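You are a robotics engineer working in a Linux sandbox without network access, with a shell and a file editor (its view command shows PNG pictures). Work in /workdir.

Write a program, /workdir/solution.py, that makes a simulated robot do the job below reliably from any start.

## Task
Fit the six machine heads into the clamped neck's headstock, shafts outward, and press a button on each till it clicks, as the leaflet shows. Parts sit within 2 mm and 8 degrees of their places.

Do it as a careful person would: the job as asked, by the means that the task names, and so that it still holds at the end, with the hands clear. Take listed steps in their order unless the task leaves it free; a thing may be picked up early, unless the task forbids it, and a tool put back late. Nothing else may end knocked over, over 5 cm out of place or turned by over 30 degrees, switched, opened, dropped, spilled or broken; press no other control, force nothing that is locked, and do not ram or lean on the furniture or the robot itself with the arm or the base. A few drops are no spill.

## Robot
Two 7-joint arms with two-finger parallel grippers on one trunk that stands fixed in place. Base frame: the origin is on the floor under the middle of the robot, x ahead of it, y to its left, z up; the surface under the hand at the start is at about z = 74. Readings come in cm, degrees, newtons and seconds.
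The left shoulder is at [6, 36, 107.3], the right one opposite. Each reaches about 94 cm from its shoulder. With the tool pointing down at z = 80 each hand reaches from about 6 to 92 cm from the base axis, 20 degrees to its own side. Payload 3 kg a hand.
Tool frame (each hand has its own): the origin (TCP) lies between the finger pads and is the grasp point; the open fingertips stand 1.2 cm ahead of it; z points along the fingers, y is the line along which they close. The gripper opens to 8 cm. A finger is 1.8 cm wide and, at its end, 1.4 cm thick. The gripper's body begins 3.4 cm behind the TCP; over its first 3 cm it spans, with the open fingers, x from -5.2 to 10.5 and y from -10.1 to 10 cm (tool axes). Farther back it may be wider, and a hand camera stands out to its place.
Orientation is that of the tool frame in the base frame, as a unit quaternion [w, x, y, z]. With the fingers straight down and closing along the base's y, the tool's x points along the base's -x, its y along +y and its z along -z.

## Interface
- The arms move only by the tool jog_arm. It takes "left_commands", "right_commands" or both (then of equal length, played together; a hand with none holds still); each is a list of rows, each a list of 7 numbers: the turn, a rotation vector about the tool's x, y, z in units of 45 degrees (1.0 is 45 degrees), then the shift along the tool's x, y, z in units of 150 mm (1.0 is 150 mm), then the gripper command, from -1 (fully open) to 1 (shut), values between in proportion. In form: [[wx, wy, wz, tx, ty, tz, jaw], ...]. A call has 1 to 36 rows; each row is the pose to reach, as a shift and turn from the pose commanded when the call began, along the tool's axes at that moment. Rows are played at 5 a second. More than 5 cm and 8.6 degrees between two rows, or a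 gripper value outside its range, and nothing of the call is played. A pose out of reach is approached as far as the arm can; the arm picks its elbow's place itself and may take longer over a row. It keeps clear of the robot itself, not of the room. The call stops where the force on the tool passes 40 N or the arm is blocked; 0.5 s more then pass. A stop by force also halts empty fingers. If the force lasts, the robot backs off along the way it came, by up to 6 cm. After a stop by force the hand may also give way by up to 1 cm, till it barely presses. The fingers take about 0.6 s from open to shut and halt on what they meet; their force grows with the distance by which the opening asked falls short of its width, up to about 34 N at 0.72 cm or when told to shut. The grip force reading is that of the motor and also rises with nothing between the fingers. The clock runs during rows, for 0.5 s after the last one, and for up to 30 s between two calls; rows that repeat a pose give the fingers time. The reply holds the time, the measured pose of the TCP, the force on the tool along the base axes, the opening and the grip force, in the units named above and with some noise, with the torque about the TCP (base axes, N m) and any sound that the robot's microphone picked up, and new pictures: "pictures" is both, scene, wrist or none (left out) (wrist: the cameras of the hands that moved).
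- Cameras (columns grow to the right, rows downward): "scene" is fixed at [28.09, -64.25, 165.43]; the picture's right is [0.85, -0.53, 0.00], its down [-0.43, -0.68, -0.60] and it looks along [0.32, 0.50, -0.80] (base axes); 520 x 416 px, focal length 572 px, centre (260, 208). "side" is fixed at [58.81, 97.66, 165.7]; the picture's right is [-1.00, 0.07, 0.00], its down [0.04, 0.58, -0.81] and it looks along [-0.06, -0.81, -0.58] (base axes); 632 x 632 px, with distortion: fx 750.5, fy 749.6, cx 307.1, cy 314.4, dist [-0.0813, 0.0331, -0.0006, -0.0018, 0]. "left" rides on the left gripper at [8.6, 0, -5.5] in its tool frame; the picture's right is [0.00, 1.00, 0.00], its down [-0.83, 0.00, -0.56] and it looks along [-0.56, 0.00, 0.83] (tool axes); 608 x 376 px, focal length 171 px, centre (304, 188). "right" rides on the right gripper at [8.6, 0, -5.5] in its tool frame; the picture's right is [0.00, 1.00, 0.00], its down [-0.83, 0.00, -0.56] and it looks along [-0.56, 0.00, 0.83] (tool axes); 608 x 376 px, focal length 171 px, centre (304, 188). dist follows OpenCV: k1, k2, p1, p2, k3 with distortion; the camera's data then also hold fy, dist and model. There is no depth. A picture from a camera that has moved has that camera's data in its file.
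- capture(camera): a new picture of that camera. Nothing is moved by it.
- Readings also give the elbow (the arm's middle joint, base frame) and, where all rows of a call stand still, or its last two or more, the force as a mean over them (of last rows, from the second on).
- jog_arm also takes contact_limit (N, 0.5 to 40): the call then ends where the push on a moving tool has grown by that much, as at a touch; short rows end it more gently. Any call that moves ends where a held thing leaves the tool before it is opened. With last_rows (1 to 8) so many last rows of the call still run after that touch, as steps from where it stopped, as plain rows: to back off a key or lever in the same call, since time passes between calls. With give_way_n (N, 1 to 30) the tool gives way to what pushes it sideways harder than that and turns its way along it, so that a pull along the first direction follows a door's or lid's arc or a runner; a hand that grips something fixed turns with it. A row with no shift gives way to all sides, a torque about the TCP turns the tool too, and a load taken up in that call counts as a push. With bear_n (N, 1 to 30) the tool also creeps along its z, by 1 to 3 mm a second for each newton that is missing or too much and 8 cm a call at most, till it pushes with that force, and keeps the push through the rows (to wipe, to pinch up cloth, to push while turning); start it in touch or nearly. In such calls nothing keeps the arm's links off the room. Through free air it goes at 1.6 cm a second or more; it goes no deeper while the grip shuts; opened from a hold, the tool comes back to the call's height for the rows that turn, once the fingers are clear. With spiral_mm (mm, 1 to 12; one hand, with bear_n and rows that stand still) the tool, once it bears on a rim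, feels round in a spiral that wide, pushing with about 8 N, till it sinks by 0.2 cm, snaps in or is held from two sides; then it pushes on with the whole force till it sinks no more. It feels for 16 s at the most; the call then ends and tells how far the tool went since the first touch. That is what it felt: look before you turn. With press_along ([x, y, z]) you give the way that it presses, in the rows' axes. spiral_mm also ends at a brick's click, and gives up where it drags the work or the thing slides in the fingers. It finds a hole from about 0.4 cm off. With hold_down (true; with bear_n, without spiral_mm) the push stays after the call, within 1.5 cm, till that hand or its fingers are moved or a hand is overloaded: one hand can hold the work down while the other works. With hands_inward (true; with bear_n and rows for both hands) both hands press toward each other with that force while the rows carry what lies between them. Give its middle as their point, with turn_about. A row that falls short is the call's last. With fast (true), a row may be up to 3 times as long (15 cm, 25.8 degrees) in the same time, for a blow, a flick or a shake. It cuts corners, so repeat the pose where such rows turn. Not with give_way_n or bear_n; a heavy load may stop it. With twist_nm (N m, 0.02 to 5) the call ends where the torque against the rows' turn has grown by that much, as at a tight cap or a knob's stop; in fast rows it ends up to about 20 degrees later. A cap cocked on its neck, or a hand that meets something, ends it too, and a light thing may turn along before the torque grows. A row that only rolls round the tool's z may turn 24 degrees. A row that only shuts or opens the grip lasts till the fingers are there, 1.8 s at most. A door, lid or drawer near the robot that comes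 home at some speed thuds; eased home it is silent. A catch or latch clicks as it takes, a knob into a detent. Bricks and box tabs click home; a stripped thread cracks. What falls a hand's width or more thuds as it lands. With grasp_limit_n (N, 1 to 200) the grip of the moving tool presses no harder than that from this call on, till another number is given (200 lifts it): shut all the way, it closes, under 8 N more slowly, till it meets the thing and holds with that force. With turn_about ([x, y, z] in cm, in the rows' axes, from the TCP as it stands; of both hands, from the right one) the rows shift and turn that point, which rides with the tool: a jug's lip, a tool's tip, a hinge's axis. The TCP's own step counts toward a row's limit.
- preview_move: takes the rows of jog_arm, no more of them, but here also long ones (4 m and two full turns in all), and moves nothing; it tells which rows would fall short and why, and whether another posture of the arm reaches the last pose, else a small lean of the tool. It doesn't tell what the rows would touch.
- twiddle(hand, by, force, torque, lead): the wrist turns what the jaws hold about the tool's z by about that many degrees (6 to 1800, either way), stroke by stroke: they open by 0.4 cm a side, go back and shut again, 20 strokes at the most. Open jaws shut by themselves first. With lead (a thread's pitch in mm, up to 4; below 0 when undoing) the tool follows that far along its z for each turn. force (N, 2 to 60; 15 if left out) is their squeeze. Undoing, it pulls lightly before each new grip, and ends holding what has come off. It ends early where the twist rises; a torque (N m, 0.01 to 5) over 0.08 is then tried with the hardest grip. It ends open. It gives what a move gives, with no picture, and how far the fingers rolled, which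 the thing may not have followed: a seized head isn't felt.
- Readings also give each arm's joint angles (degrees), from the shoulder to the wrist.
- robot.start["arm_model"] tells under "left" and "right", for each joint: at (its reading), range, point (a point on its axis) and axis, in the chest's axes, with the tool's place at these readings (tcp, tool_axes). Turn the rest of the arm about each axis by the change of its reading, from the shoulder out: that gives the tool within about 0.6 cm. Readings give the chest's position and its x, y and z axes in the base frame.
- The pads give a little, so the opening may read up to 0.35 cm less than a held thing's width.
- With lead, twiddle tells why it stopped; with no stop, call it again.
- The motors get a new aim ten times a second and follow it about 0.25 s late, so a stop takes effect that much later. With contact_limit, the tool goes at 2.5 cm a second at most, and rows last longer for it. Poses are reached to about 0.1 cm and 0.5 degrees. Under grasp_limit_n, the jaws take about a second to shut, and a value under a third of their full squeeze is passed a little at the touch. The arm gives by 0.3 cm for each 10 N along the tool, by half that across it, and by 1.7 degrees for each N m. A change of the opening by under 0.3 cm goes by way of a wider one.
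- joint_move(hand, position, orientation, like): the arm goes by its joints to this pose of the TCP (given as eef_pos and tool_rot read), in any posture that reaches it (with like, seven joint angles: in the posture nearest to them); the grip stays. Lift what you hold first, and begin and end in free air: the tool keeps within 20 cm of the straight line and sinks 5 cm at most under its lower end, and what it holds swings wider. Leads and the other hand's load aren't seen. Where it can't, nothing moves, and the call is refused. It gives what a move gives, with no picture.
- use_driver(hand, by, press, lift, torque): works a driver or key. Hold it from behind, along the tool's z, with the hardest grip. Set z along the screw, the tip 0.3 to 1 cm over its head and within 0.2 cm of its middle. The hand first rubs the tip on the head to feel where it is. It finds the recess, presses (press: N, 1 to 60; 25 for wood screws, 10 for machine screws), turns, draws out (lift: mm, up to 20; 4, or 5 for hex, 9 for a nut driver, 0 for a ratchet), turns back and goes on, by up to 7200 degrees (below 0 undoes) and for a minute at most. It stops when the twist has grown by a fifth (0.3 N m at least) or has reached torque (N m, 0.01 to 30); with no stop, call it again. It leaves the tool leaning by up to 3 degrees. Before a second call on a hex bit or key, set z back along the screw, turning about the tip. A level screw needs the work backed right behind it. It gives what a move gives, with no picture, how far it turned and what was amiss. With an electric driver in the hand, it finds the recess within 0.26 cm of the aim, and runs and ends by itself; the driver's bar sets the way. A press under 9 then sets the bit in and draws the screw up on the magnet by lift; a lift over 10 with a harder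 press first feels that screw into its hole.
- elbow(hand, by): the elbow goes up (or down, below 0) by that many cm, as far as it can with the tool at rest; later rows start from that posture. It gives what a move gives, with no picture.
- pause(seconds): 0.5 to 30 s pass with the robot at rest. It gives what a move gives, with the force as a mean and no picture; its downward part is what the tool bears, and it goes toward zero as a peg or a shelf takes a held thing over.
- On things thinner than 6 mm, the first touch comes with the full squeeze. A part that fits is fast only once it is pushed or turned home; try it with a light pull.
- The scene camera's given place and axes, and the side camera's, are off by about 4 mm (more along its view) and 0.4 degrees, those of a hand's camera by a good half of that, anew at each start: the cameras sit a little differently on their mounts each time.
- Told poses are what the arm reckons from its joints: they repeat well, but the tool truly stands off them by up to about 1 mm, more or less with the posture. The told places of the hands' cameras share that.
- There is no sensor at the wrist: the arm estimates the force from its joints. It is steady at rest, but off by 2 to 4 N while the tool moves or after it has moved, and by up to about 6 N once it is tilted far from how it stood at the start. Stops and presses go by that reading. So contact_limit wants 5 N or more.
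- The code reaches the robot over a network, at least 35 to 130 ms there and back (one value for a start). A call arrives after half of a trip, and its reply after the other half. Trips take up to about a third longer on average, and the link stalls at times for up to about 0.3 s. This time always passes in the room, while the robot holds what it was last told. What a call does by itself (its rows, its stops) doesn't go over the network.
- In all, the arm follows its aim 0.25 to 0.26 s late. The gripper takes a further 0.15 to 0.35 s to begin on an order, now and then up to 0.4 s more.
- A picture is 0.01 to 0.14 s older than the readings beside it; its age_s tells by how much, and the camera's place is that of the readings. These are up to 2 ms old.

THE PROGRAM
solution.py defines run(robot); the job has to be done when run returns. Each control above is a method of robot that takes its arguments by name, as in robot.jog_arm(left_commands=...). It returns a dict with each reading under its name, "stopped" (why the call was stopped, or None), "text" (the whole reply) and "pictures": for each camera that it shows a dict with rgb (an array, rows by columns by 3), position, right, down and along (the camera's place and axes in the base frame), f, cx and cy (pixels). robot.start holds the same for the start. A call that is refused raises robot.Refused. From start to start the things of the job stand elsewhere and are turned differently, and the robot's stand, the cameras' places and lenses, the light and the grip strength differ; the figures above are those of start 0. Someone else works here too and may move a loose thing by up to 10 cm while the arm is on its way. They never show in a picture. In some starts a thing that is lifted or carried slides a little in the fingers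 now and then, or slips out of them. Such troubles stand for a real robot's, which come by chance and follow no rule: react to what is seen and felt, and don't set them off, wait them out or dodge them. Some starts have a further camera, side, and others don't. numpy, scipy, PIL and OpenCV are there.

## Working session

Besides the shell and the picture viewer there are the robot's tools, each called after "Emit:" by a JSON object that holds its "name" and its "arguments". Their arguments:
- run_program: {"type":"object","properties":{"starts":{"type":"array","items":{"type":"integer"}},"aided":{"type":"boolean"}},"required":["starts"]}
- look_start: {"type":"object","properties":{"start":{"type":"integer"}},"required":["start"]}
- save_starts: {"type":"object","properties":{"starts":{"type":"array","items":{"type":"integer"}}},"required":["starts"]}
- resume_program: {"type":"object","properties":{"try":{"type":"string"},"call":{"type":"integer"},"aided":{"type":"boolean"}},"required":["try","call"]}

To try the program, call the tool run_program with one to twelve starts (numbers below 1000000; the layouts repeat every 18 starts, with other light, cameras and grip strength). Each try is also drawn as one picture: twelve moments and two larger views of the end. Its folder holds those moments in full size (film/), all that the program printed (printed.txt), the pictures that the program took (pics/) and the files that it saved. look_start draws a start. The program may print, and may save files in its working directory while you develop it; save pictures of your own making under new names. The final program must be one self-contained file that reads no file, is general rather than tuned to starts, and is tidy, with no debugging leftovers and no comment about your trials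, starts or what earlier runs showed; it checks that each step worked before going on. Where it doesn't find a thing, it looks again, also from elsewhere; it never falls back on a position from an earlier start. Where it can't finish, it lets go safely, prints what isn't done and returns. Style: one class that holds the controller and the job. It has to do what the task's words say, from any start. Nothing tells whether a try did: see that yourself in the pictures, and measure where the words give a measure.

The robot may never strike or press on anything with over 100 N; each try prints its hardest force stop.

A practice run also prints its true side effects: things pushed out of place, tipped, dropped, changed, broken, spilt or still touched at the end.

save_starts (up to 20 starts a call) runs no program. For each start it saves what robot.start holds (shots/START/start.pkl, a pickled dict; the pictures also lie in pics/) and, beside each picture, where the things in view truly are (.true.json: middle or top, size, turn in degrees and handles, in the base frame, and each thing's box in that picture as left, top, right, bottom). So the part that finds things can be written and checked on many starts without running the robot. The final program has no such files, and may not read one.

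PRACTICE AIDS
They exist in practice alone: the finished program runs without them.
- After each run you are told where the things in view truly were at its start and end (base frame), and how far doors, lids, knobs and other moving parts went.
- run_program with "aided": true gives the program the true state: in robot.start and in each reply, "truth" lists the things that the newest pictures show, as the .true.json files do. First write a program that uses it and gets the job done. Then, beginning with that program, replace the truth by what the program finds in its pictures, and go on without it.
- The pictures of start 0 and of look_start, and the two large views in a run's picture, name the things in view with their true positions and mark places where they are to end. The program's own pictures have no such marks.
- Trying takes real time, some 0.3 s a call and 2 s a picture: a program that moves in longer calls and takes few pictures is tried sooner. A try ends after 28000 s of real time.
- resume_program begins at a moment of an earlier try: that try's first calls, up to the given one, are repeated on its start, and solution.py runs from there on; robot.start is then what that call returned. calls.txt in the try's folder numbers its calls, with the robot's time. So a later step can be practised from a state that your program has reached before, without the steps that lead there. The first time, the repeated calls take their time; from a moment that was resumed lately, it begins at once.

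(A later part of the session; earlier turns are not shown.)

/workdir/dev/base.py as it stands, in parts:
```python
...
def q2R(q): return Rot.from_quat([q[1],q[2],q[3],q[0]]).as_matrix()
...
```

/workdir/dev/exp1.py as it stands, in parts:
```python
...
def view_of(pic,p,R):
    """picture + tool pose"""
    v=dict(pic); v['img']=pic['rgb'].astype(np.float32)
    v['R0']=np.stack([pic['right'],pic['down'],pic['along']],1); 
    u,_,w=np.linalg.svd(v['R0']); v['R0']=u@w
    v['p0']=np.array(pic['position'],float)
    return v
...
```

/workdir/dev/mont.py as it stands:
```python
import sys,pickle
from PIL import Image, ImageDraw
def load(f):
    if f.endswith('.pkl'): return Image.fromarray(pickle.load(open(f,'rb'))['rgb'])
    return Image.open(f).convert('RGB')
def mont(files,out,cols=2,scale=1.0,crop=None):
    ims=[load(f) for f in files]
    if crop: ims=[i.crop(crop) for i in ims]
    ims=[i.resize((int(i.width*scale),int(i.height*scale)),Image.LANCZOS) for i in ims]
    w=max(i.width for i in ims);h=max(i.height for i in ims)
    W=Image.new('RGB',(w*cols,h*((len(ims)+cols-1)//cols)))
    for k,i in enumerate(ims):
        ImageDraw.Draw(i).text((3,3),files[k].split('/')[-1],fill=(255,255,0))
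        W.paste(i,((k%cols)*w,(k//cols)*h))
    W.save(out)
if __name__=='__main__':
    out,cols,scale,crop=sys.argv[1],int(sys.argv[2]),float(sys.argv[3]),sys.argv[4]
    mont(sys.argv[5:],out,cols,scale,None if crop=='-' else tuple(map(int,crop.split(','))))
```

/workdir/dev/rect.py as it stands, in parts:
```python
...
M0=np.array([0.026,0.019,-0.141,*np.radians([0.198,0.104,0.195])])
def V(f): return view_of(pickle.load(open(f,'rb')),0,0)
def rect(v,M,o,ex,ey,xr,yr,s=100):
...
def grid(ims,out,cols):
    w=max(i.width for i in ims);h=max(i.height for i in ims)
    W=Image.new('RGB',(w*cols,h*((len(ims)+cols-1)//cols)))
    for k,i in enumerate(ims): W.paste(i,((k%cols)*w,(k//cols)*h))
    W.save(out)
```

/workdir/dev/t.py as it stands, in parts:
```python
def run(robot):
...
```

View /workdir/view/a.png

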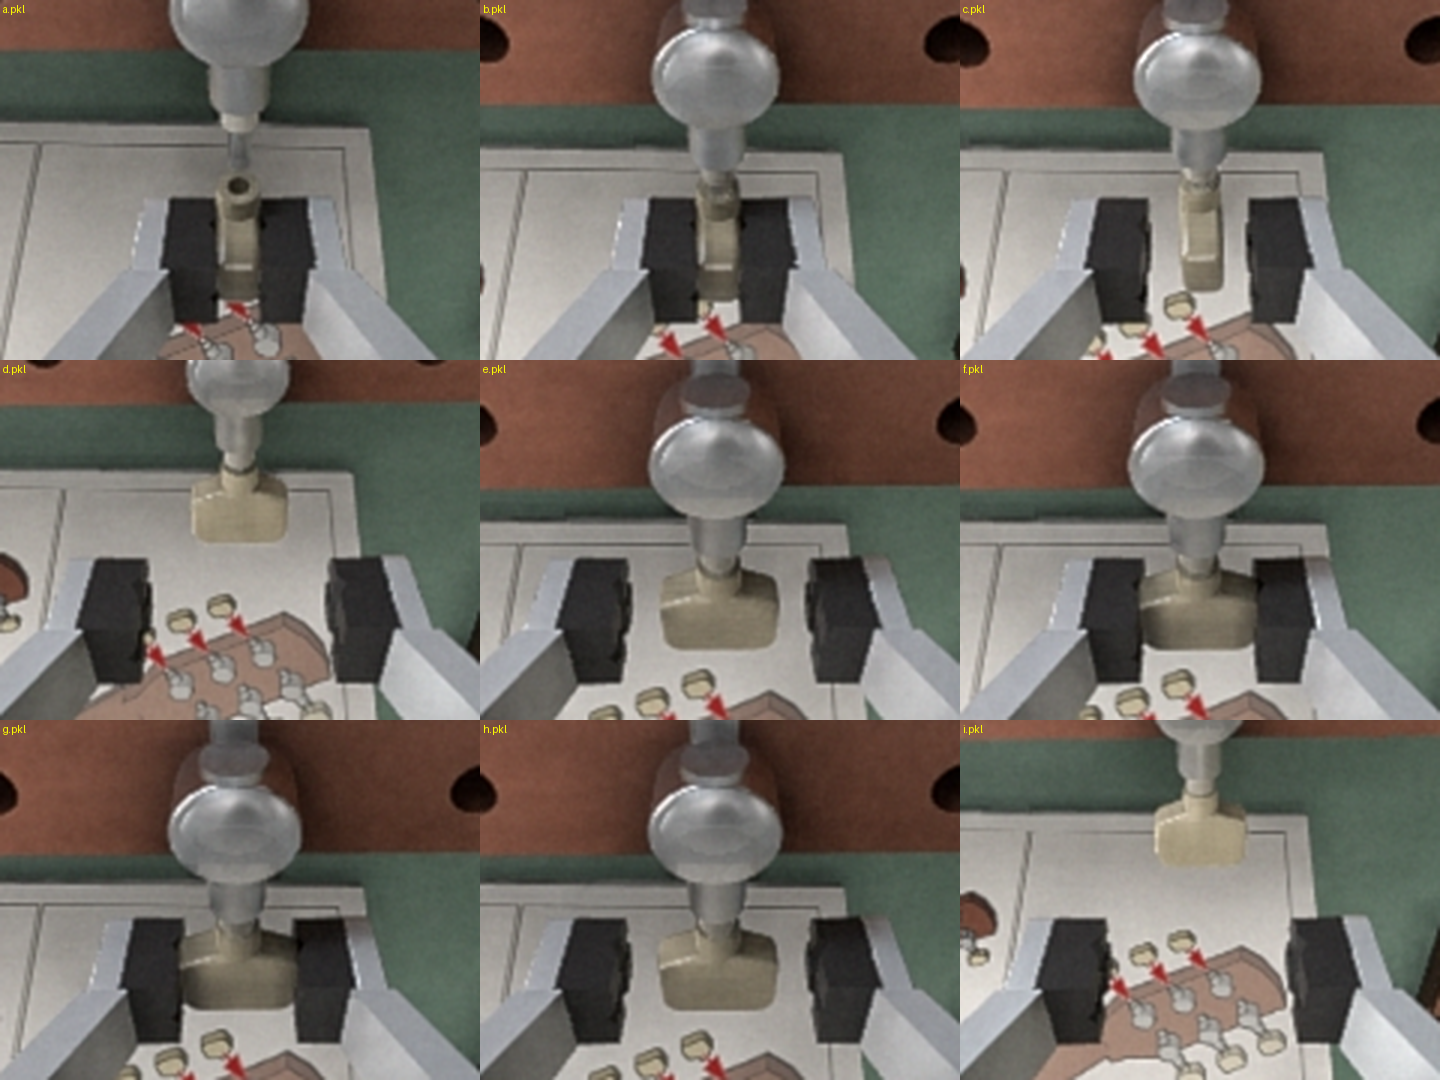

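```bash
cd /workdir
for d in runs/009_start0 runs/010_start8 runs/010_start10 runs/010_start11 runs/010_start12 runs/010_start13 runs/010_start14; do echo $d; grep HAND $d/printed.txt | awk '/grip/{g++} (g==3||g==5)' | grep -v "flat\|touch\|push\|open" | cut -c6-70 | tr '\n' ';' | sed 's/  */ /g'; echo; done
python3 dev/mont.py view/a.png 3 0.8 - runs/009_start{0,1,2,3}/sv.pkl runs/010_start{4,7,8,9,10,11,12,13,14,15}/sv.pkl
```

```text
runs/009_start0
grip 97.2 [ 0.26 -0.03 1.08] 78 90 2.2 0.76;lift 99.0 [ 0.26 -0.09 1.04] 75 90 2.2 0.76;carry 102.2 [0.42 0.05 1.08] 70 90 2.3 0.74;carry 103.7 [ 0.44 -0.01 1.05] 68 90 2.2 0.74;down 105.1 [0.52 0.05 1.01] 67 90 2.2 0.74;grip 147.8 [ 0.1 -0.12 1.07] 162 90 2.2 0.76;lift 149.6 [ 0.1 -0.12 1.06] 179 90 2.2 0.74;carry 152.7 [0.33 0. 1.09] 120 90 2.2 0.74;carry 154.2 [ 0.3 -0.02 1.02] 104 90 2.2 0.74;down 155.7 [ 0.32 -0.02 1.07] 109 90 2.2 0.74;
runs/010_start8
grip 98.8 [ 0.28 -0.03 1. ] -168 90 2.2 0.76;lift 100.5 [0.32 0.03 1. ] 171 90 2.2 0.76;carry 104.2 [0.39 0.05 0.99] 135 90 2.2 0.76;carry 105.8 [ 0.36 -0.03 1.02] 144 90 2.2 0.76;down 107.2 [ 0.35 -0.01 0.95] 143 90 2.2 0.76;grip 151.7 [ 0.28 -0.01 1.04] -92 90 2.2 0.76;lift 153.4 [ 0.32 -0.06 1. ] -91 90 2.2 0.76;carry 157.3 [0.39 0. 1.01] -146 90 2.2 0.76;carry 158.9 [ 0.35 -0.03 0.98] -145 90 2.2 0.76;down 160.3 [0.32 0.04 1.01] -152 90 2.2 0.76;
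runs/010_start10
grip 98.8 [0.25 0.02 1.07] -25 90 2.2 0.74;lift 100.5 [0.21 0.03 1.05] -114 90 2.2 0.74;carry 103.7 [0.24 0. 1.01] -20 90 2.3 0.74;carry 105.2 [ 0.27 -0.03 1.09] -12 90 2.3 0.74;down 106.6 [0.23 0.04 1.11] -10 90 2.2 0.74;grip 150.7 [0.23 0.08 1.03] 70 90 2.2 0.74;lift 152.6 [ 0.19 -0.01 1.09] 125 90 2.2 0.74;carry 155.4 [0.18 0. 0.98] -109 90 2.2 0.74;carry 157.0 [0.14 0.04 0.99] -115 90 2.3 0.74;down 158.4 [0.21 0.03 0.99] -112 90 2.2 0.74;
runs/010_start11
grip 101.5 [ 0.18 -0.01 1.07] 95 90 2.2 0.75;lift 103.3 [ 0.16 -0.03 1.05] 96 90 2.2 0.75;carry 106.3 [ 0.24 -0.04 1.11] 97 90 2.2 0.75;carry 107.9 [ 0.27 -0.03 1.05] 100 90 2.2 0.75;down 109.6 [ 0.25 -0.03 1.07] 99 90 2.2 0.75;grip 153.9 [ 0.19 -0.01 1.1 ] -51 89 2.2 0.75;lift 155.7 [ 0.22 -0.08 1.1 ] -51 89 2.2 0.75;carry 158.5 [ 0.32 -0.05 1.07] -4 89 2.2 0.75;carry 160.1 [ 0.24 -0.09 1.15] -10 89 2.3 0.75;down 161.5 [ 0.24 -0.06 1.12] -10 89 2.2 0.75;
runs/010_start12
grip 102.1 [0.24 0.01 1.08] 90 90 2.3 0.76;lift 103.9 [0.24 0.02 1.09] 91 90 2.3 0.76;carry 106.6 [ 0.24 -0.02 1.05] 91 90 2.2 0.76;carry 108.2 [ 0.32 -0.02 1.07] 92 90 2.2 0.76;down 109.7 [ 0.28 -0. 1.03] 92 90 2.2 0.76;grip 160.8 [ 0.2 -0.01 1.02] -54 90 2.2 0.76;lift 162.6 [ 0.16 -0. 0.98] -64 90 2.2 0.76;carry 165.3 [ 0.16 -0.05 1. ] -42 90 2.2 0.76;carry 166.9 [ 0.16 -0. 1.05] -33 90 2.2 0.76;down 168.4 [ 0.2 -0.02 0.98] -32 90 2.2 0.76;
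runs/010_start13
grip 100.1 [0.32 0.02 1.05] -78 90 2.2 0.75;lift 101.9 [0.36 0.06 1.01] -105 90 2.2 0.75;carry 104.9 [0.34 0.02 1.07] 18 90 2.2 0.75;carry 106.5 [ 0.4 -0.03 1.08] 45 90 2.3 0.75;down 108.0 [ 0.34 -0.02 1.02] 37 90 2.2 0.75;grip 153.3 [ 0.27 -0.02 1.06] -10 90 2.2 0.75;lift 155.1 [0.23 0.02 1.08] -16 90 2.2 0.75;carry 157.9 [ 0.25 -0.03 1.07] -60 90 2.2 0.75;carry 159.5 [0.3 0.01 1.06] -28 90 2.2 0.75;down 161.0 [0.3 0.04 1.03] -25 90 2.2 0.75;
runs/010_start14
grip 96.6 [ 0.26 -0. 1.15] -89 90 2.2 0.74;lift 98.4 [0.32 0.03 1.16] -89 90 2.2 0.74;carry 101.4 [0.22 0.04 1.13] -64 89 2.2 0.74;carry 103.0 [0.19 0.02 1.14] -66 89 2.2 0.74;down 104.5 [0.22 0.04 1.15] -65 89 2.2 0.74;grip 155.5 [0.24 0.04 0.97] -90 90 2.2 0.76;lift 157.3 [0.3 0.07 1. ] -91 90 2.2 0.74;carry 160.4 [0.12 0.05 0.95] -74 90 2.2 0.74;carry 162.0 [ 0.15 -0.01 0.95] -62 90 2.2 0.74;down 163.5 [0.2 0.02 0.93] -61 90 2.2 0.74;
```

View /workdir/view/a.png

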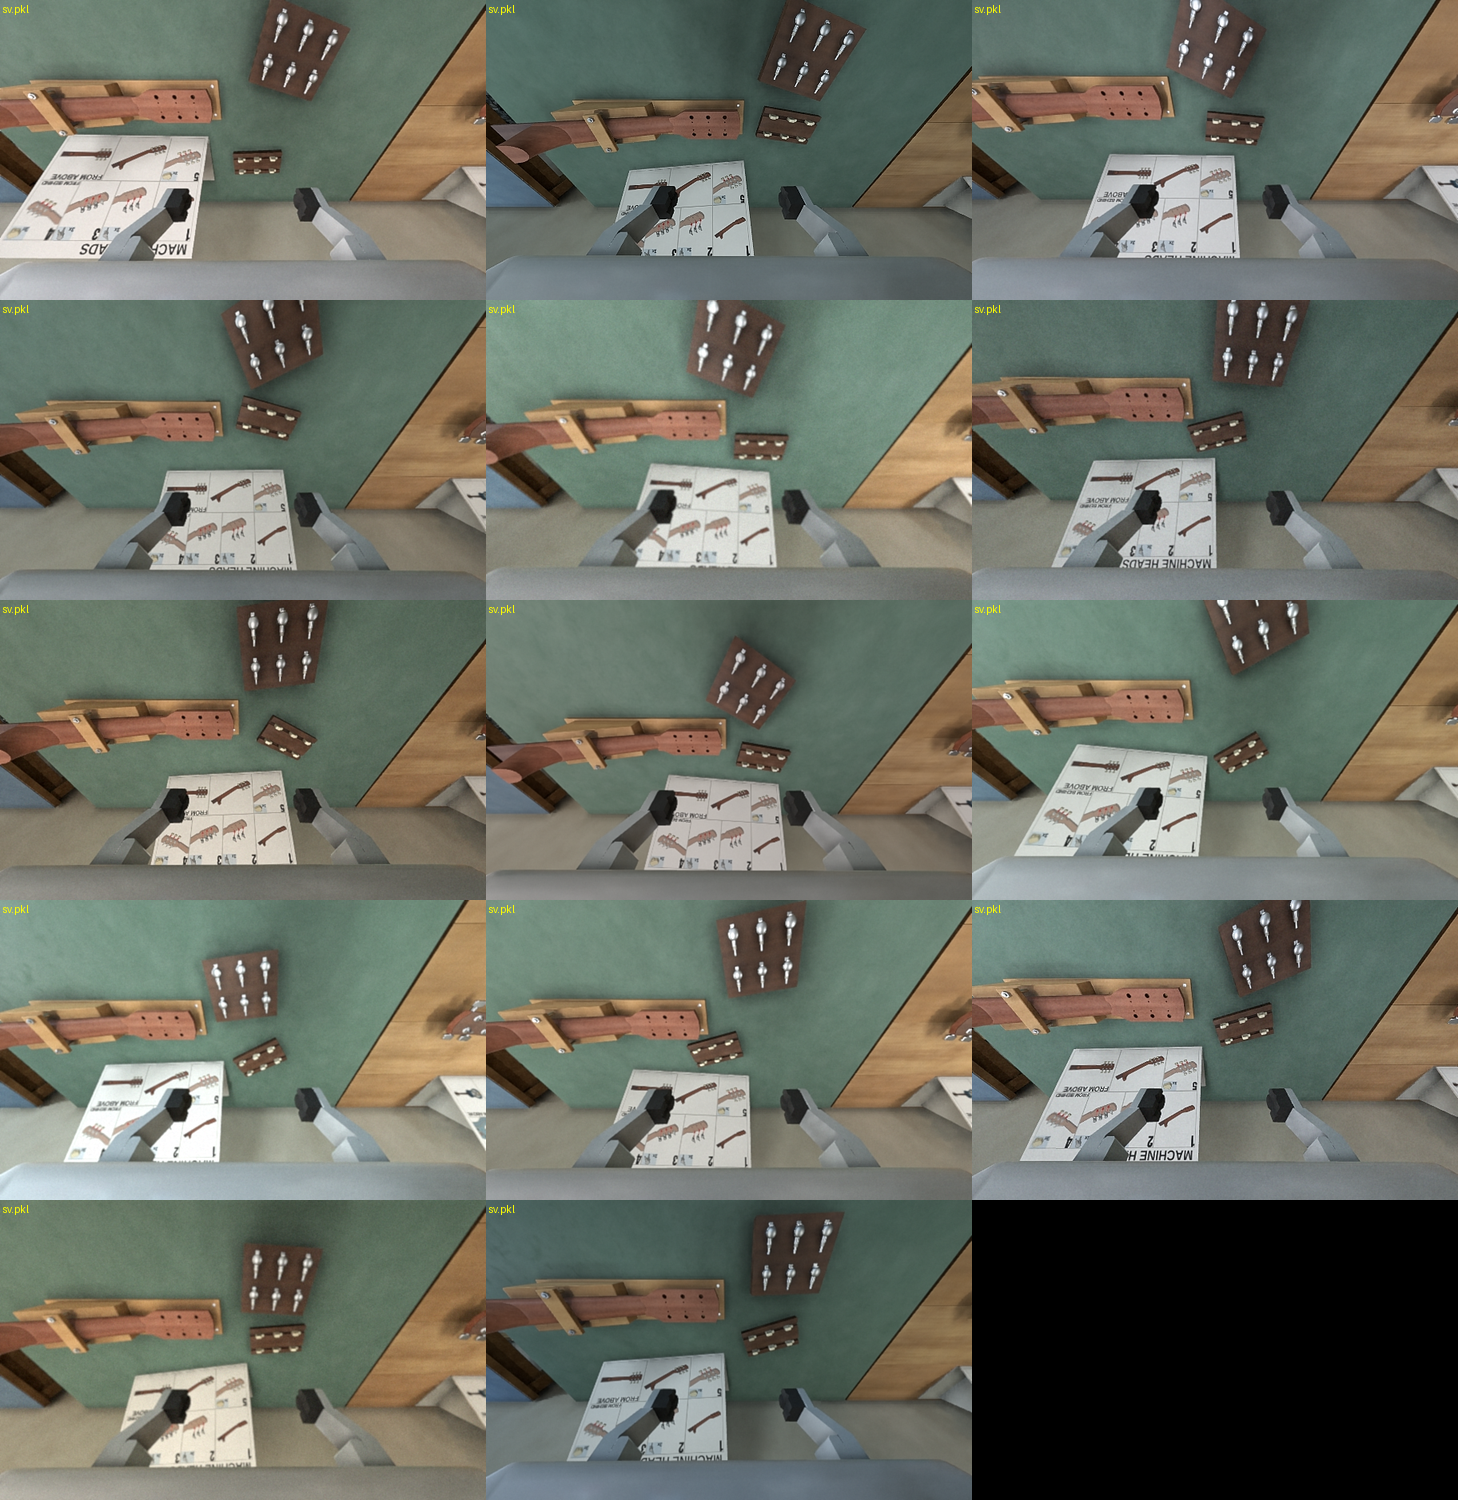

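```bash
cd /workdir; for d in runs/009_start0 runs/010_start8 runs/010_start1[0-4]; do echo $d; grep HAND $d/printed.txt | grep " over\| left" | head -4 | cut -c6-70 | tr '\n' ';' | sed 's/  */ /g'; echo; done
python3 dev/mont.py view/a.png 5 2.4 244,130,364,310 runs/010_start8/h0{a,b,c,d,e}.pkl runs/010_start11/h1{a,b,c,d,e}.pkl runs/010_start13/h0{a,b,c,d,e}.pkl
```

```text
runs/009_start0
over 50.9 [-0.79 -0.1 2.14] -90 90 4.0 1.76;left 56.8 [-0.81 0.02 5.59] -90 90 3.9 2.76;over 81.5 [-0.85 -0.07 2.05] -90 90 3.9 1.76;left 86.4 [-0.78 -0.04 5.61] -90 90 3.9 2.76;
runs/010_start8
over 53.0 [-0.8 0.15 2.12] -81 91 4.0 1.78;left 58.3 [-0.85 0.18 5.61] -74 98 4.8 2.79;over 82.0 [-0.86 0.03 2.04] -89 90 3.9 1.78;left 87.7 [-0.9 0.02 5.68] -90 90 3.9 2.75;
runs/010_start10
over 51.3 [-0.84 -0.01 2.05] -91 90 4.0 1.75;left 56.4 [-1. 0.05 5.54] -90 90 3.9 2.76;over 83.0 [-0.79 -0.2 2.04] -102 90 4.0 1.78;left 88.2 [-0.98 -0.17 5.47] -107 97 4.6 2.76;
runs/010_start11
over 54.1 [-0.91 -0.15 2.12] -99 90 4.0 1.77;left 59.8 [-1.09 -0.29 5.52] -101 97 4.5 2.78;over 85.2 [-0.88 -0.11 2.07] -91 90 4.0 1.77;left 90.5 [-1. -0.19 5.67] -91 90 4.0 2.78;
runs/010_start12
over 52.7 [-0.84 0.15 2.34] -81 94 4.3 1.8;left 58.0 [-0.98 0.13 5.57] -75 97 4.6 2.8;over 85.6 [-0.87 0.12 2.18] -83 90 4.0 1.8;left 90.8 [-0.98 0.21 5.58] -71 97 4.6 2.8;
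runs/010_start13
over 53.1 [-0.84 0.06 2.14] -90 90 3.9 1.77;left 58.6 [-0.91 0.05 5.6 ] -90 90 3.9 2.78;over 84.4 [-0.75 -0.14 2.13] -99 90 3.9 1.77;left 89.6 [-0.89 -0.16 5.53] -106 98 4.7 2.78;
runs/010_start14
over 50.0 [-0.7 0.22 3.05] -79 98 4.7 1.75;left 55.7 [-12.23 -1.06 7.4 ] 40 90 3.9 2.83;over 80.5 [-0.81 0.06 2.14] -90 90 4.0 1.77;left 85.8 [-0.91 -0.04 5.62] -90 90 3.9 2.76;
```

View /workdir/view/a.png

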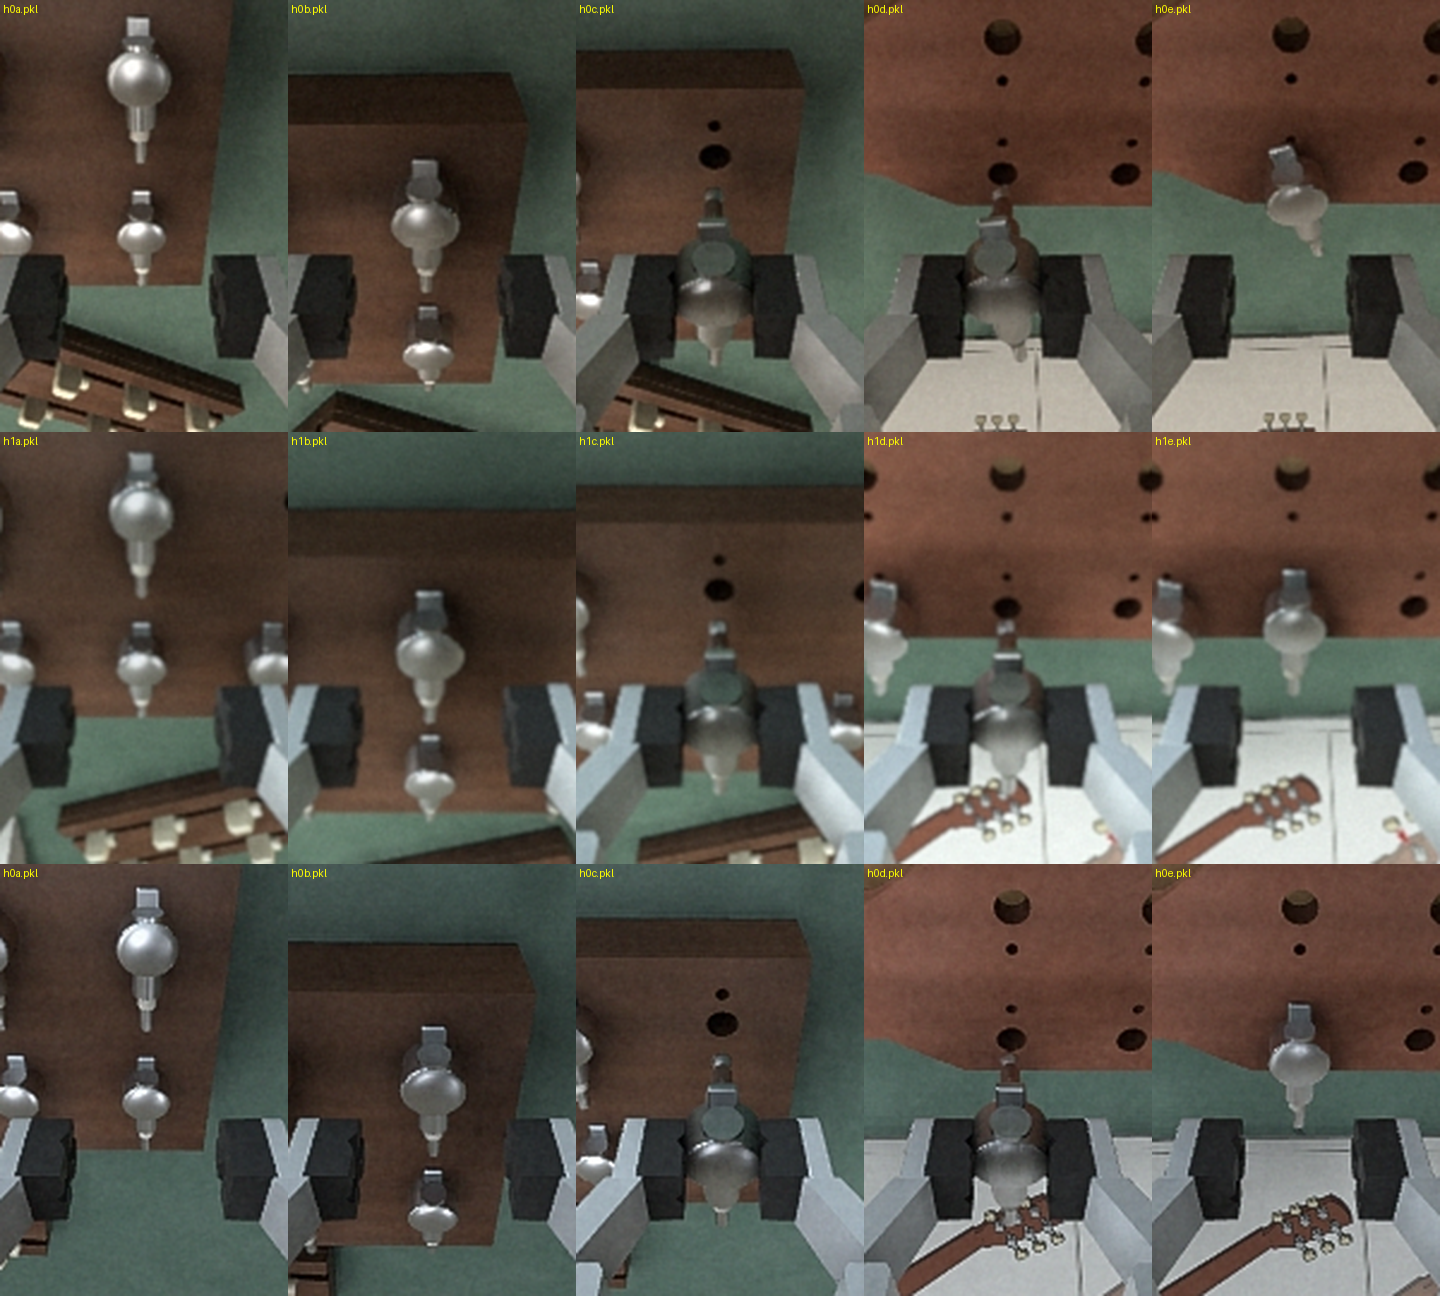

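```bash
cd /workdir
cat > view/r.py <<'E'
exec(open('/workdir/dev/rect.py').read())
ims=[]
C=np.array([66.5,-6.992,80.93])
for n in 'dei':
    v=V(f'/workdir/runs/012_start0/{n}.pkl')
    ims.append(rect(v,M0,C+[0,0,0.4],[1,0,0],[0,1,0],(-2,2),(-1.6,1.6),110))
import re
def mount(d):
    l=[l for l in open(d+'/printed.txt') if l.startswith('ALL neck')][0]
    a=[np.array(x.split(),float) for x in re.findall(r'\[([^\]]*)\]',l)]
    return a[0],np.r_[a[1],np.radians(a[2])]
for d,n in(('010_start8','b0d'),('010_start13','b0d'),('010_start13','b1e'),('010_start8','b0a'),('010_start13','b0a'),('010_start13','b0b')):
    d='/workdir/runs/'+d; ctr,M=mount(d); v=V(f'{d}/{n}.pkl'); R=q2R(v['left_rot']); p=np.array(v['left_pos'])
    t=min([t for t in v['truth'] if 'button' in t['name']],key=lambda t:np.linalg.norm((t['centre']-p-(3*R[:,0] if 'a' in n else 0))[:2]))
    ims.append(rect(v,M,np.array(t['centre'])+[0,0,0.4 if n[-1] in 'de' else 1.1],-R[:,0],R[:,1],(-2,2),(-1.6,1.6),110))
grid(ims,'/workdir/view/a.png',3)
E
python3 view/r.py
```

```text
(no output)
```

View /workdir/view/a.png

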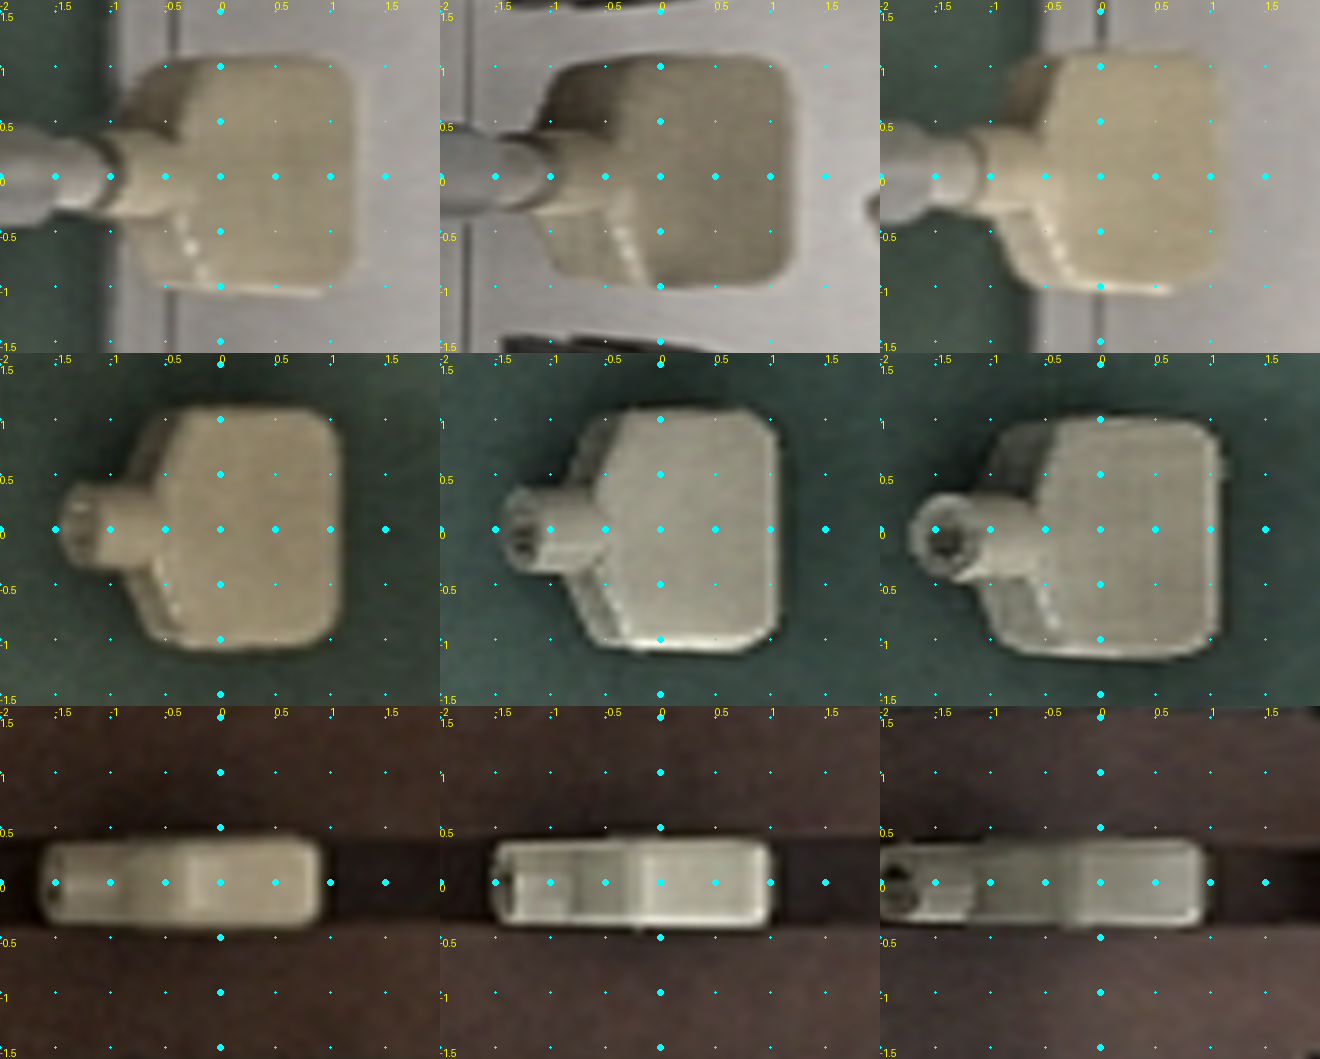

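```bash
mkdir -p /workdir/src; cd /workdir; cat > dev/vis.py <<'E'
from types import SimpleNamespace
import cv2, pickle, re
import numpy as np
from scipy.spatial.transform import Rotation
from scipy.stats import qmc
np.set_printoptions(precision=2,suppress=True,linewidth=170)
X, Y, Z = np.eye(3)
def turn(axis, degrees):
    return Rotation.from_rotvec(np.multiply(axis, degrees), degrees=True).as_matrix()
def rod(axis, stations, centre=(0, 0, 0)):
    a = np.linspace(0, 2 * np.pi, 24, endpoint=False)
    ring = np.outer(np.cos(a), np.roll(axis, 1)) + np.outer(np.sin(a), np.roll(axis, 2))
    return np.vstack([centre + s * axis + r * ring for s, r in stations])
def slab(corners, low, high):
    return np.array([(x, s * y, z) for x, y in corners for s in (1, -1) for z in (low, high)])
def head(P):
    ax=(0,0,P['az'])
    return [rod(Z,[(0,P['hr']),(P['hz'],P['hr']),(P['dz'],0.65),(P['top'],0.2)]),
      slab([(P['lx'],P['ly']),(0,P['ly'])],0,P['lz']),
      rod(X,[(P['cx'],P['cr']),(0,P['cr'])],ax),rod(X,[(0,P['sr']),(P['sx'],P['sr'])],ax),
      rod(X,[(1.5,P['wr']),(P['wx'],P['wr'])],ax),rod(X,[(2,P['tr']),(P['tx'],P['tr'])],ax)],[rod(Z,[(0,P['br']),(P['bz'],P['br']),(P['bz']-.25,.3)]),rod(Z,[(-1,P['pr']),(P['pz'],P['pr'])])]
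HP=dict(az=.72,hr=.95,hz=1.05,dz=1.22,top=1.3,lx=-1.6,ly=.35,lz=.2,cx=-1.15,cr=.45,sr=.48,sx=1.9,wr=.32,wx=2.4,tr=.18,tx=3.4,br=.48,bz=-1.03,pr=.3,pz=-2.6)
def button(P):
    return [slab([(P['x0'],.38),(P['x1'],P['w']),(P['x2'],P['w']),(P['x3']-.1,P['w']-P['k']),(P['x3'],P['y3'])],-P['t'],P['t']),rod(X,[(0,P['r']),(.7,P['r'])])]
BP=dict(x0=.55,x1=.88,x2=1.85,x3=2.2,w=1.08,k=.1,y3=.75,t=.39,r=.38)
DOWN=np.diag([-1.,1,-1])
SAMPLES = 2 * qmc.Halton(6, scramble=False).random(6000) - 1
SAMPLES[0]=0
def make_view(pic,tcp,tool,opening,mount):
    axes=Rotation.from_matrix(np.stack([pic['right'],pic['down'],pic['along']],1)).as_matrix()
    rgb=pic['rgb'].astype(np.float32)
    v=SimpleNamespace(rgb=rgb,f=pic['f'],centre=np.array([pic['cx'],pic['cy']])-.5,
        eye=pic['position']+axes@mount[:3],axes=axes@Rotation.from_rotvec(mount[3:]).as_matrix(),tcp=tcp,tool=tool)
    soft=cv2.GaussianBlur(16*np.sqrt(rgb),(0,0),0.6)
    gx,gy=(cv2.Sobel(soft,-1,*o,scale=1/8) for o in((1,0),(0,1)))
    xx,yy,xy=(gx*gx).mean(2),(gy*gy).mean(2),(gx*gy).mean(2)
    e=xx+yy+C2
    v.edges=np.dstack([xx-yy,2*xy])/e[...,None]
    v.sharp=v.edges*(e[...,None]/100)**.25
    v.wide=cv2.GaussianBlur(v.sharp,(0,0),1.2)
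    v.fingers=[]
    for s in(1,-1):
        for sl in([(1.25,0,1.45),(-.9,0,1.9)],[(0,.9,1.7),(-3.4,1.3,4.6)]):
            pts=np.array([(x,s*(opening/2+y),z) for z,*ys in sl for y in ys for x in(-.92,.92)])
            v.fingers.append(cv2.convexHull(project(v,tcp+pts@tool.T).astype(np.float32))[:,0])
    return v
C2=16.
def project(v,P):
    c=(P-v.eye)@v.axes
    return v.centre+v.f*c[...,:2]/np.maximum(c[...,2:],.1)
def sample(img,uv,kind=cv2.INTER_LINEAR):
    uv=uv.astype(np.float32)
    return cv2.remap(img,uv[...,0],uv[...,1],kind)
def depth_inside(hull,uv):
    d=np.roll(hull,-1,0)-hull; n=np.stack([-d[:,1],d[:,0]],1)/(np.linalg.norm(d,axis=1)[:,None]+1e-9)
    return ((uv[:,None]-hull)*n).sum(2).min(1)
def outline(v,solids,origin,axes,floor=-np.inf,spacing=1.5):
    rims=[]
    for s in solids:
        uv=project(v,origin+s@axes.T).astype(np.float32)
        i=cv2.convexHull(uv,returnPoints=False)[:,0]
        rims.append((s[i],uv[i]))
    pts,nrm=[],[]
    for k,(rim,uv) in enumerate(rims):
        d=np.roll(uv,-1,0)-uv; run=np.r_[0,np.cumsum(np.linalg.norm(d,axis=1))]
        at=np.arange(spacing/2,run[-1],spacing); i=np.searchsorted(run,at)-1; t=((at-run[i])/np.diff(run)[i])[:,None]
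        p=rim[i]+t*(np.roll(rim,-1,0)-rim)[i]; px=uv[i]+t*d[i]
        keep=((origin+p@axes.T)[:,2]>floor)&(px>1).all(1)&(px<(606,322)).all(1)
        for j,(_,o) in enumerate(rims):
            if j!=k: keep&=depth_inside(o,px)<0
        for o in v.fingers: keep&=depth_inside(o,px)<-1
        a=2*np.arctan2(d[i,0],-d[i,1])
        pts.append(p[keep]); nrm.append(np.stack([np.cos(a),np.sin(a)],1)[keep])
    return np.vstack(pts),np.vstack(nrm)
def poses(origin,axes,x):
    return origin+x[...,:3]@axes.T,axes@Rotation.from_rotvec(x[...,3:],degrees=True).as_matrix()
def match(v,field,rim,o,R):
    pts,nrm=rim
    if len(pts)<8: return np.zeros(len(o))
    return (sample(getattr(v,field),project(v,o[:,None]+pts@R.transpose(0,2,1)))*nrm).sum(2).mean(1)
def fit(views,solids,origin,axes,spread,floor=-np.inf,n=2000,rounds=7):
    spread=np.array(spread,float); best=np.zeros(6); width=spread.copy()
    for k in range(rounds):
        rims=[outline(v,solids,*poses(origin,axes,best),floor) for v in views]
        x=np.clip(best+width*SAMPLES[:n if k==0 else 250],-spread,spread)
        s=sum(match(v,'wide' if k<2 else 'sharp',r,*poses(origin,axes,x)) for v,r in zip(views,rims))
        best=x[s.argmax()]; width=width*(.35 if k==0 else .5)
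    o,R=poses(origin,axes,best[None])
    return SimpleNamespace(origin=o[0],axes=R[0],shift=best,score=np.mean([match(v,'edges',r,o,R)[0] for v,r in zip(views,rims)]),sharp=s.max()/len(views))
# ---- dev helpers
def q2R(q): return Rotation.from_quat([q[1],q[2],q[3],q[0]]).as_matrix()
def mount(d):
    l=[l for l in open(d+'/printed.txt') if l.startswith('ALL neck')][0]
    a=[np.array(x.split(),float) for x in re.findall(r'\[([^\]]*)\]',l)]
    return a[0],np.r_[a[1],np.radians(a[2])]
def load(f,M,op):
    p=pickle.load(open(f,'rb')); v=make_view(p,np.array(p['left_pos']),q2R(p['left_rot']),op,M); v.truth=p['truth']; return v
def draw(v,solids,origin,axes,floor=-np.inf,half=45,s=4,txt='',at=None):
    c=project(v,origin if at is None else at).round().astype(int); x0,y0=c-half
    im=cv2.warpAffine(v.rgb,np.array([[s,0,-x0*s+(s-1)/2],[0,s,-y0*s+(s-1)/2]],float),(2*half*s,2*half*s),flags=cv2.INTER_CUBIC).clip(0,255).astype(np.uint8)
    T=lambda uv:((uv-(x0,y0))*s+(s-1)/2).round().astype(np.int32)
    for u in T(project(v,origin+outline(v,solids,origin,axes,floor)[0]@axes.T)): cv2.circle(im,tuple(map(int,u)),1,(0,255,255),-1)
    for h in v.fingers: cv2.polylines(im,[T(h)],True,(255,255,0),1)
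    cv2.putText(im,txt,(3,12),0,.42,(255,255,0),1)
    return im
def sheet(ims,cols,out='/workdir/view/a.png'):
    ims=ims+[0*ims[0]]*(-len(ims)%cols)
    cv2.imwrite(out,np.vstack([np.hstack(ims[i:i+cols]) for i in range(0,len(ims),cols)])[...,::-1])
RUNS=[f'/workdir/runs/009_start{k}' for k in range(4)]+[f'/workdir/runs/010_start{k}' for k in(4,7,8,9,10,11,12,13,14,15)]
def yaw(R): return np.degrees(np.arctan2(R[1,0],R[0,0]))
E
cat > view/r.py <<'E'
exec(open('/workdir/dev/vis.py').read())
import time
ims=[]; H,POST=head(HP)
for d in RUNS:
  ctr,M=mount(d)
  for k in(0,1):
    va=load(f'{d}/h{k}a.pkl',M,3.6); vb=load(f'{d}/h{k}b.pkl',M,3.6)
    t=min([t for t in va.truth if 'head' in t['name']],key=lambda t:np.linalg.norm((t['centre']-vb.tcp)[:2]))
    R=turn(Z,t['yaw']+90); p=np.array(t['centre'])-.85*R[:,0]; p[2]=ctr[2]-3
    t0=time.time(); f=fit([va],H,p+[.4,-.3,0],R@turn(Z,6),(1,1,0,0,0,15)); dt=time.time()-t0
    g=fit([va,vb],H,f.origin,f.axes,(.3,.3,.3,0,0,4),n=500)
    print(d[-7:],k,R.T@(f.origin-p),round(yaw(R.T@f.axes),1),round(f.score,2),'|',R.T@(g.origin-p),round(yaw(R.T@g.axes),1),round(g.score,2),round(dt,2))
    if k==0 and len(ims)<12: ims+=[draw(v,H,g.origin,g.axes,at=g.origin+R@[1,0,.7],half=40) for v in(va,vb)]
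sheet(ims,4)
E
python3 view/r.py
```

```text
_start0 0 [ 0.05 -0.03  0.  ] 0.1 0.73 | [ 0.05 -0.05  0.09] 0.3 0.73 0.07
_start0 1 [ 0.02 -0.01  0.  ] -0.1 0.76 | [ 0.03 -0.02  0.1 ] 0.1 0.72 0.07
_start1 0 [-0.01 -0.01  0.  ] 0.4 0.74 | [ 0.04  0.   -0.01] 0.2 0.69 0.07
_start1 1 [ 0.01 -0.01  0.  ] -0.3 0.74 | [0.02 0.   0.07] 0.4 0.69 0.06
_start2 0 [ 0.09 -0.06  0.  ] 0.4 0.7 | [ 0.11 -0.05 -0.  ] 0.3 0.67 0.07
_start2 1 [ 0.   -0.04  0.  ] 0.8 0.69 | [ 0.07 -0.04 -0.01] 0.8 0.67 0.07
_start3 0 [0.05 0.02 0.  ] -0.1 0.67 | [ 0.14  0.01 -0.1 ] 0.0 0.68 0.07
_start3 1 [ 0.05 -0.03  0.  ] -0.0 0.65 | [ 0.15 -0.02 -0.09] -0.1 0.66 0.07
_start4 0 [ 0.07 -0.06  0.  ] 0.2 0.67 | [ 0.05 -0.03  0.08] 0.1 0.62 0.07
_start4 1 [ 0.09 -0.06  0.  ] 0.3 0.69 | [ 0.09 -0.04  0.01] 0.5 0.66 0.07
_start7 0 [0.01 0.03 0.  ] 0.0 0.72 | [ 0.07  0.06 -0.02] -0.4 0.68 0.07
_start7 1 [-0.    0.04  0.  ] 0.1 0.73 | [0.02 0.04 0.04] 0.0 0.7 0.07
_start8 0 [-0.04 -0.01  0.  ] 0.8 0.71 | [ 0.04 -0.   -0.04] 0.6 0.64 0.07
_start8 1 [ 0.1  -0.02  0.  ] 0.6 0.69 | [ 0.16  0.02 -0.05] 0.5 0.64 0.06
_start9 0 [0.   0.02 0.  ] -0.7 0.71 | [0.03 0.02 0.02] -0.5 0.67 0.06
_start9 1 [ 0.03 -0.07  0.  ] -0.6 0.7 | [ 0.07 -0.05 -0.04] -0.1 0.67 0.07
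start10 0 [-0.04 -0.06  0.  ] -0.2 0.74 | [-0.01 -0.06  0.06] -0.2 0.71 0.07
start10 1 [-0.09  0.01  0.  ] -0.7 0.7 | [-0.02  0.01 -0.01] -0.5 0.69 0.07
start11 0 [-0.    0.01  0.  ] -0.3 0.69 | [ 0.01  0.03 -0.04] 0.3 0.68 0.07
start11 1 [-0.02 -0.03  0.  ] -0.2 0.69 | [ 0.02 -0.04 -0.08] 0.1 0.7 0.07
start12 0 [ 0.02 -0.03  0.  ] 0.8 0.69 | [ 0.06 -0.03 -0.06] 0.9 0.67 0.07
start12 1 [-0.05  0.06  0.  ] 0.4 0.71 | [ 0.02  0.07 -0.06] 0.6 0.69 0.07
start13 0 [-0.02 -0.04  0.  ] -0.8 0.71 | [ 0.02 -0.03  0.02] -0.1 0.69 0.06
start13 1 [-0.1 -0.   0. ] -0.1 0.73 | [-0.03  0.   -0.02] -0.1 0.69 0.07
start14 0 [0.01 0.01 0.  ] -0.3 0.69 | [0.03 0.01 0.04] -0.1 0.65 0.06
start14 1 [ 0.03 -0.01  0.  ] -0.3 0.71 | [ 0.06 -0.01  0.05] -0.2 0.67 0.05
start15 0 [-0.01 -0.08  0.  ] 0.0 0.72 | [-0.01 -0.06  0.02] -0.0 0.73 0.05
start15 1 [-0.06 -0.07  0.  ] 0.2 0.71 | [-0.08 -0.06  0.08] 0.1 0.72 0.05
```

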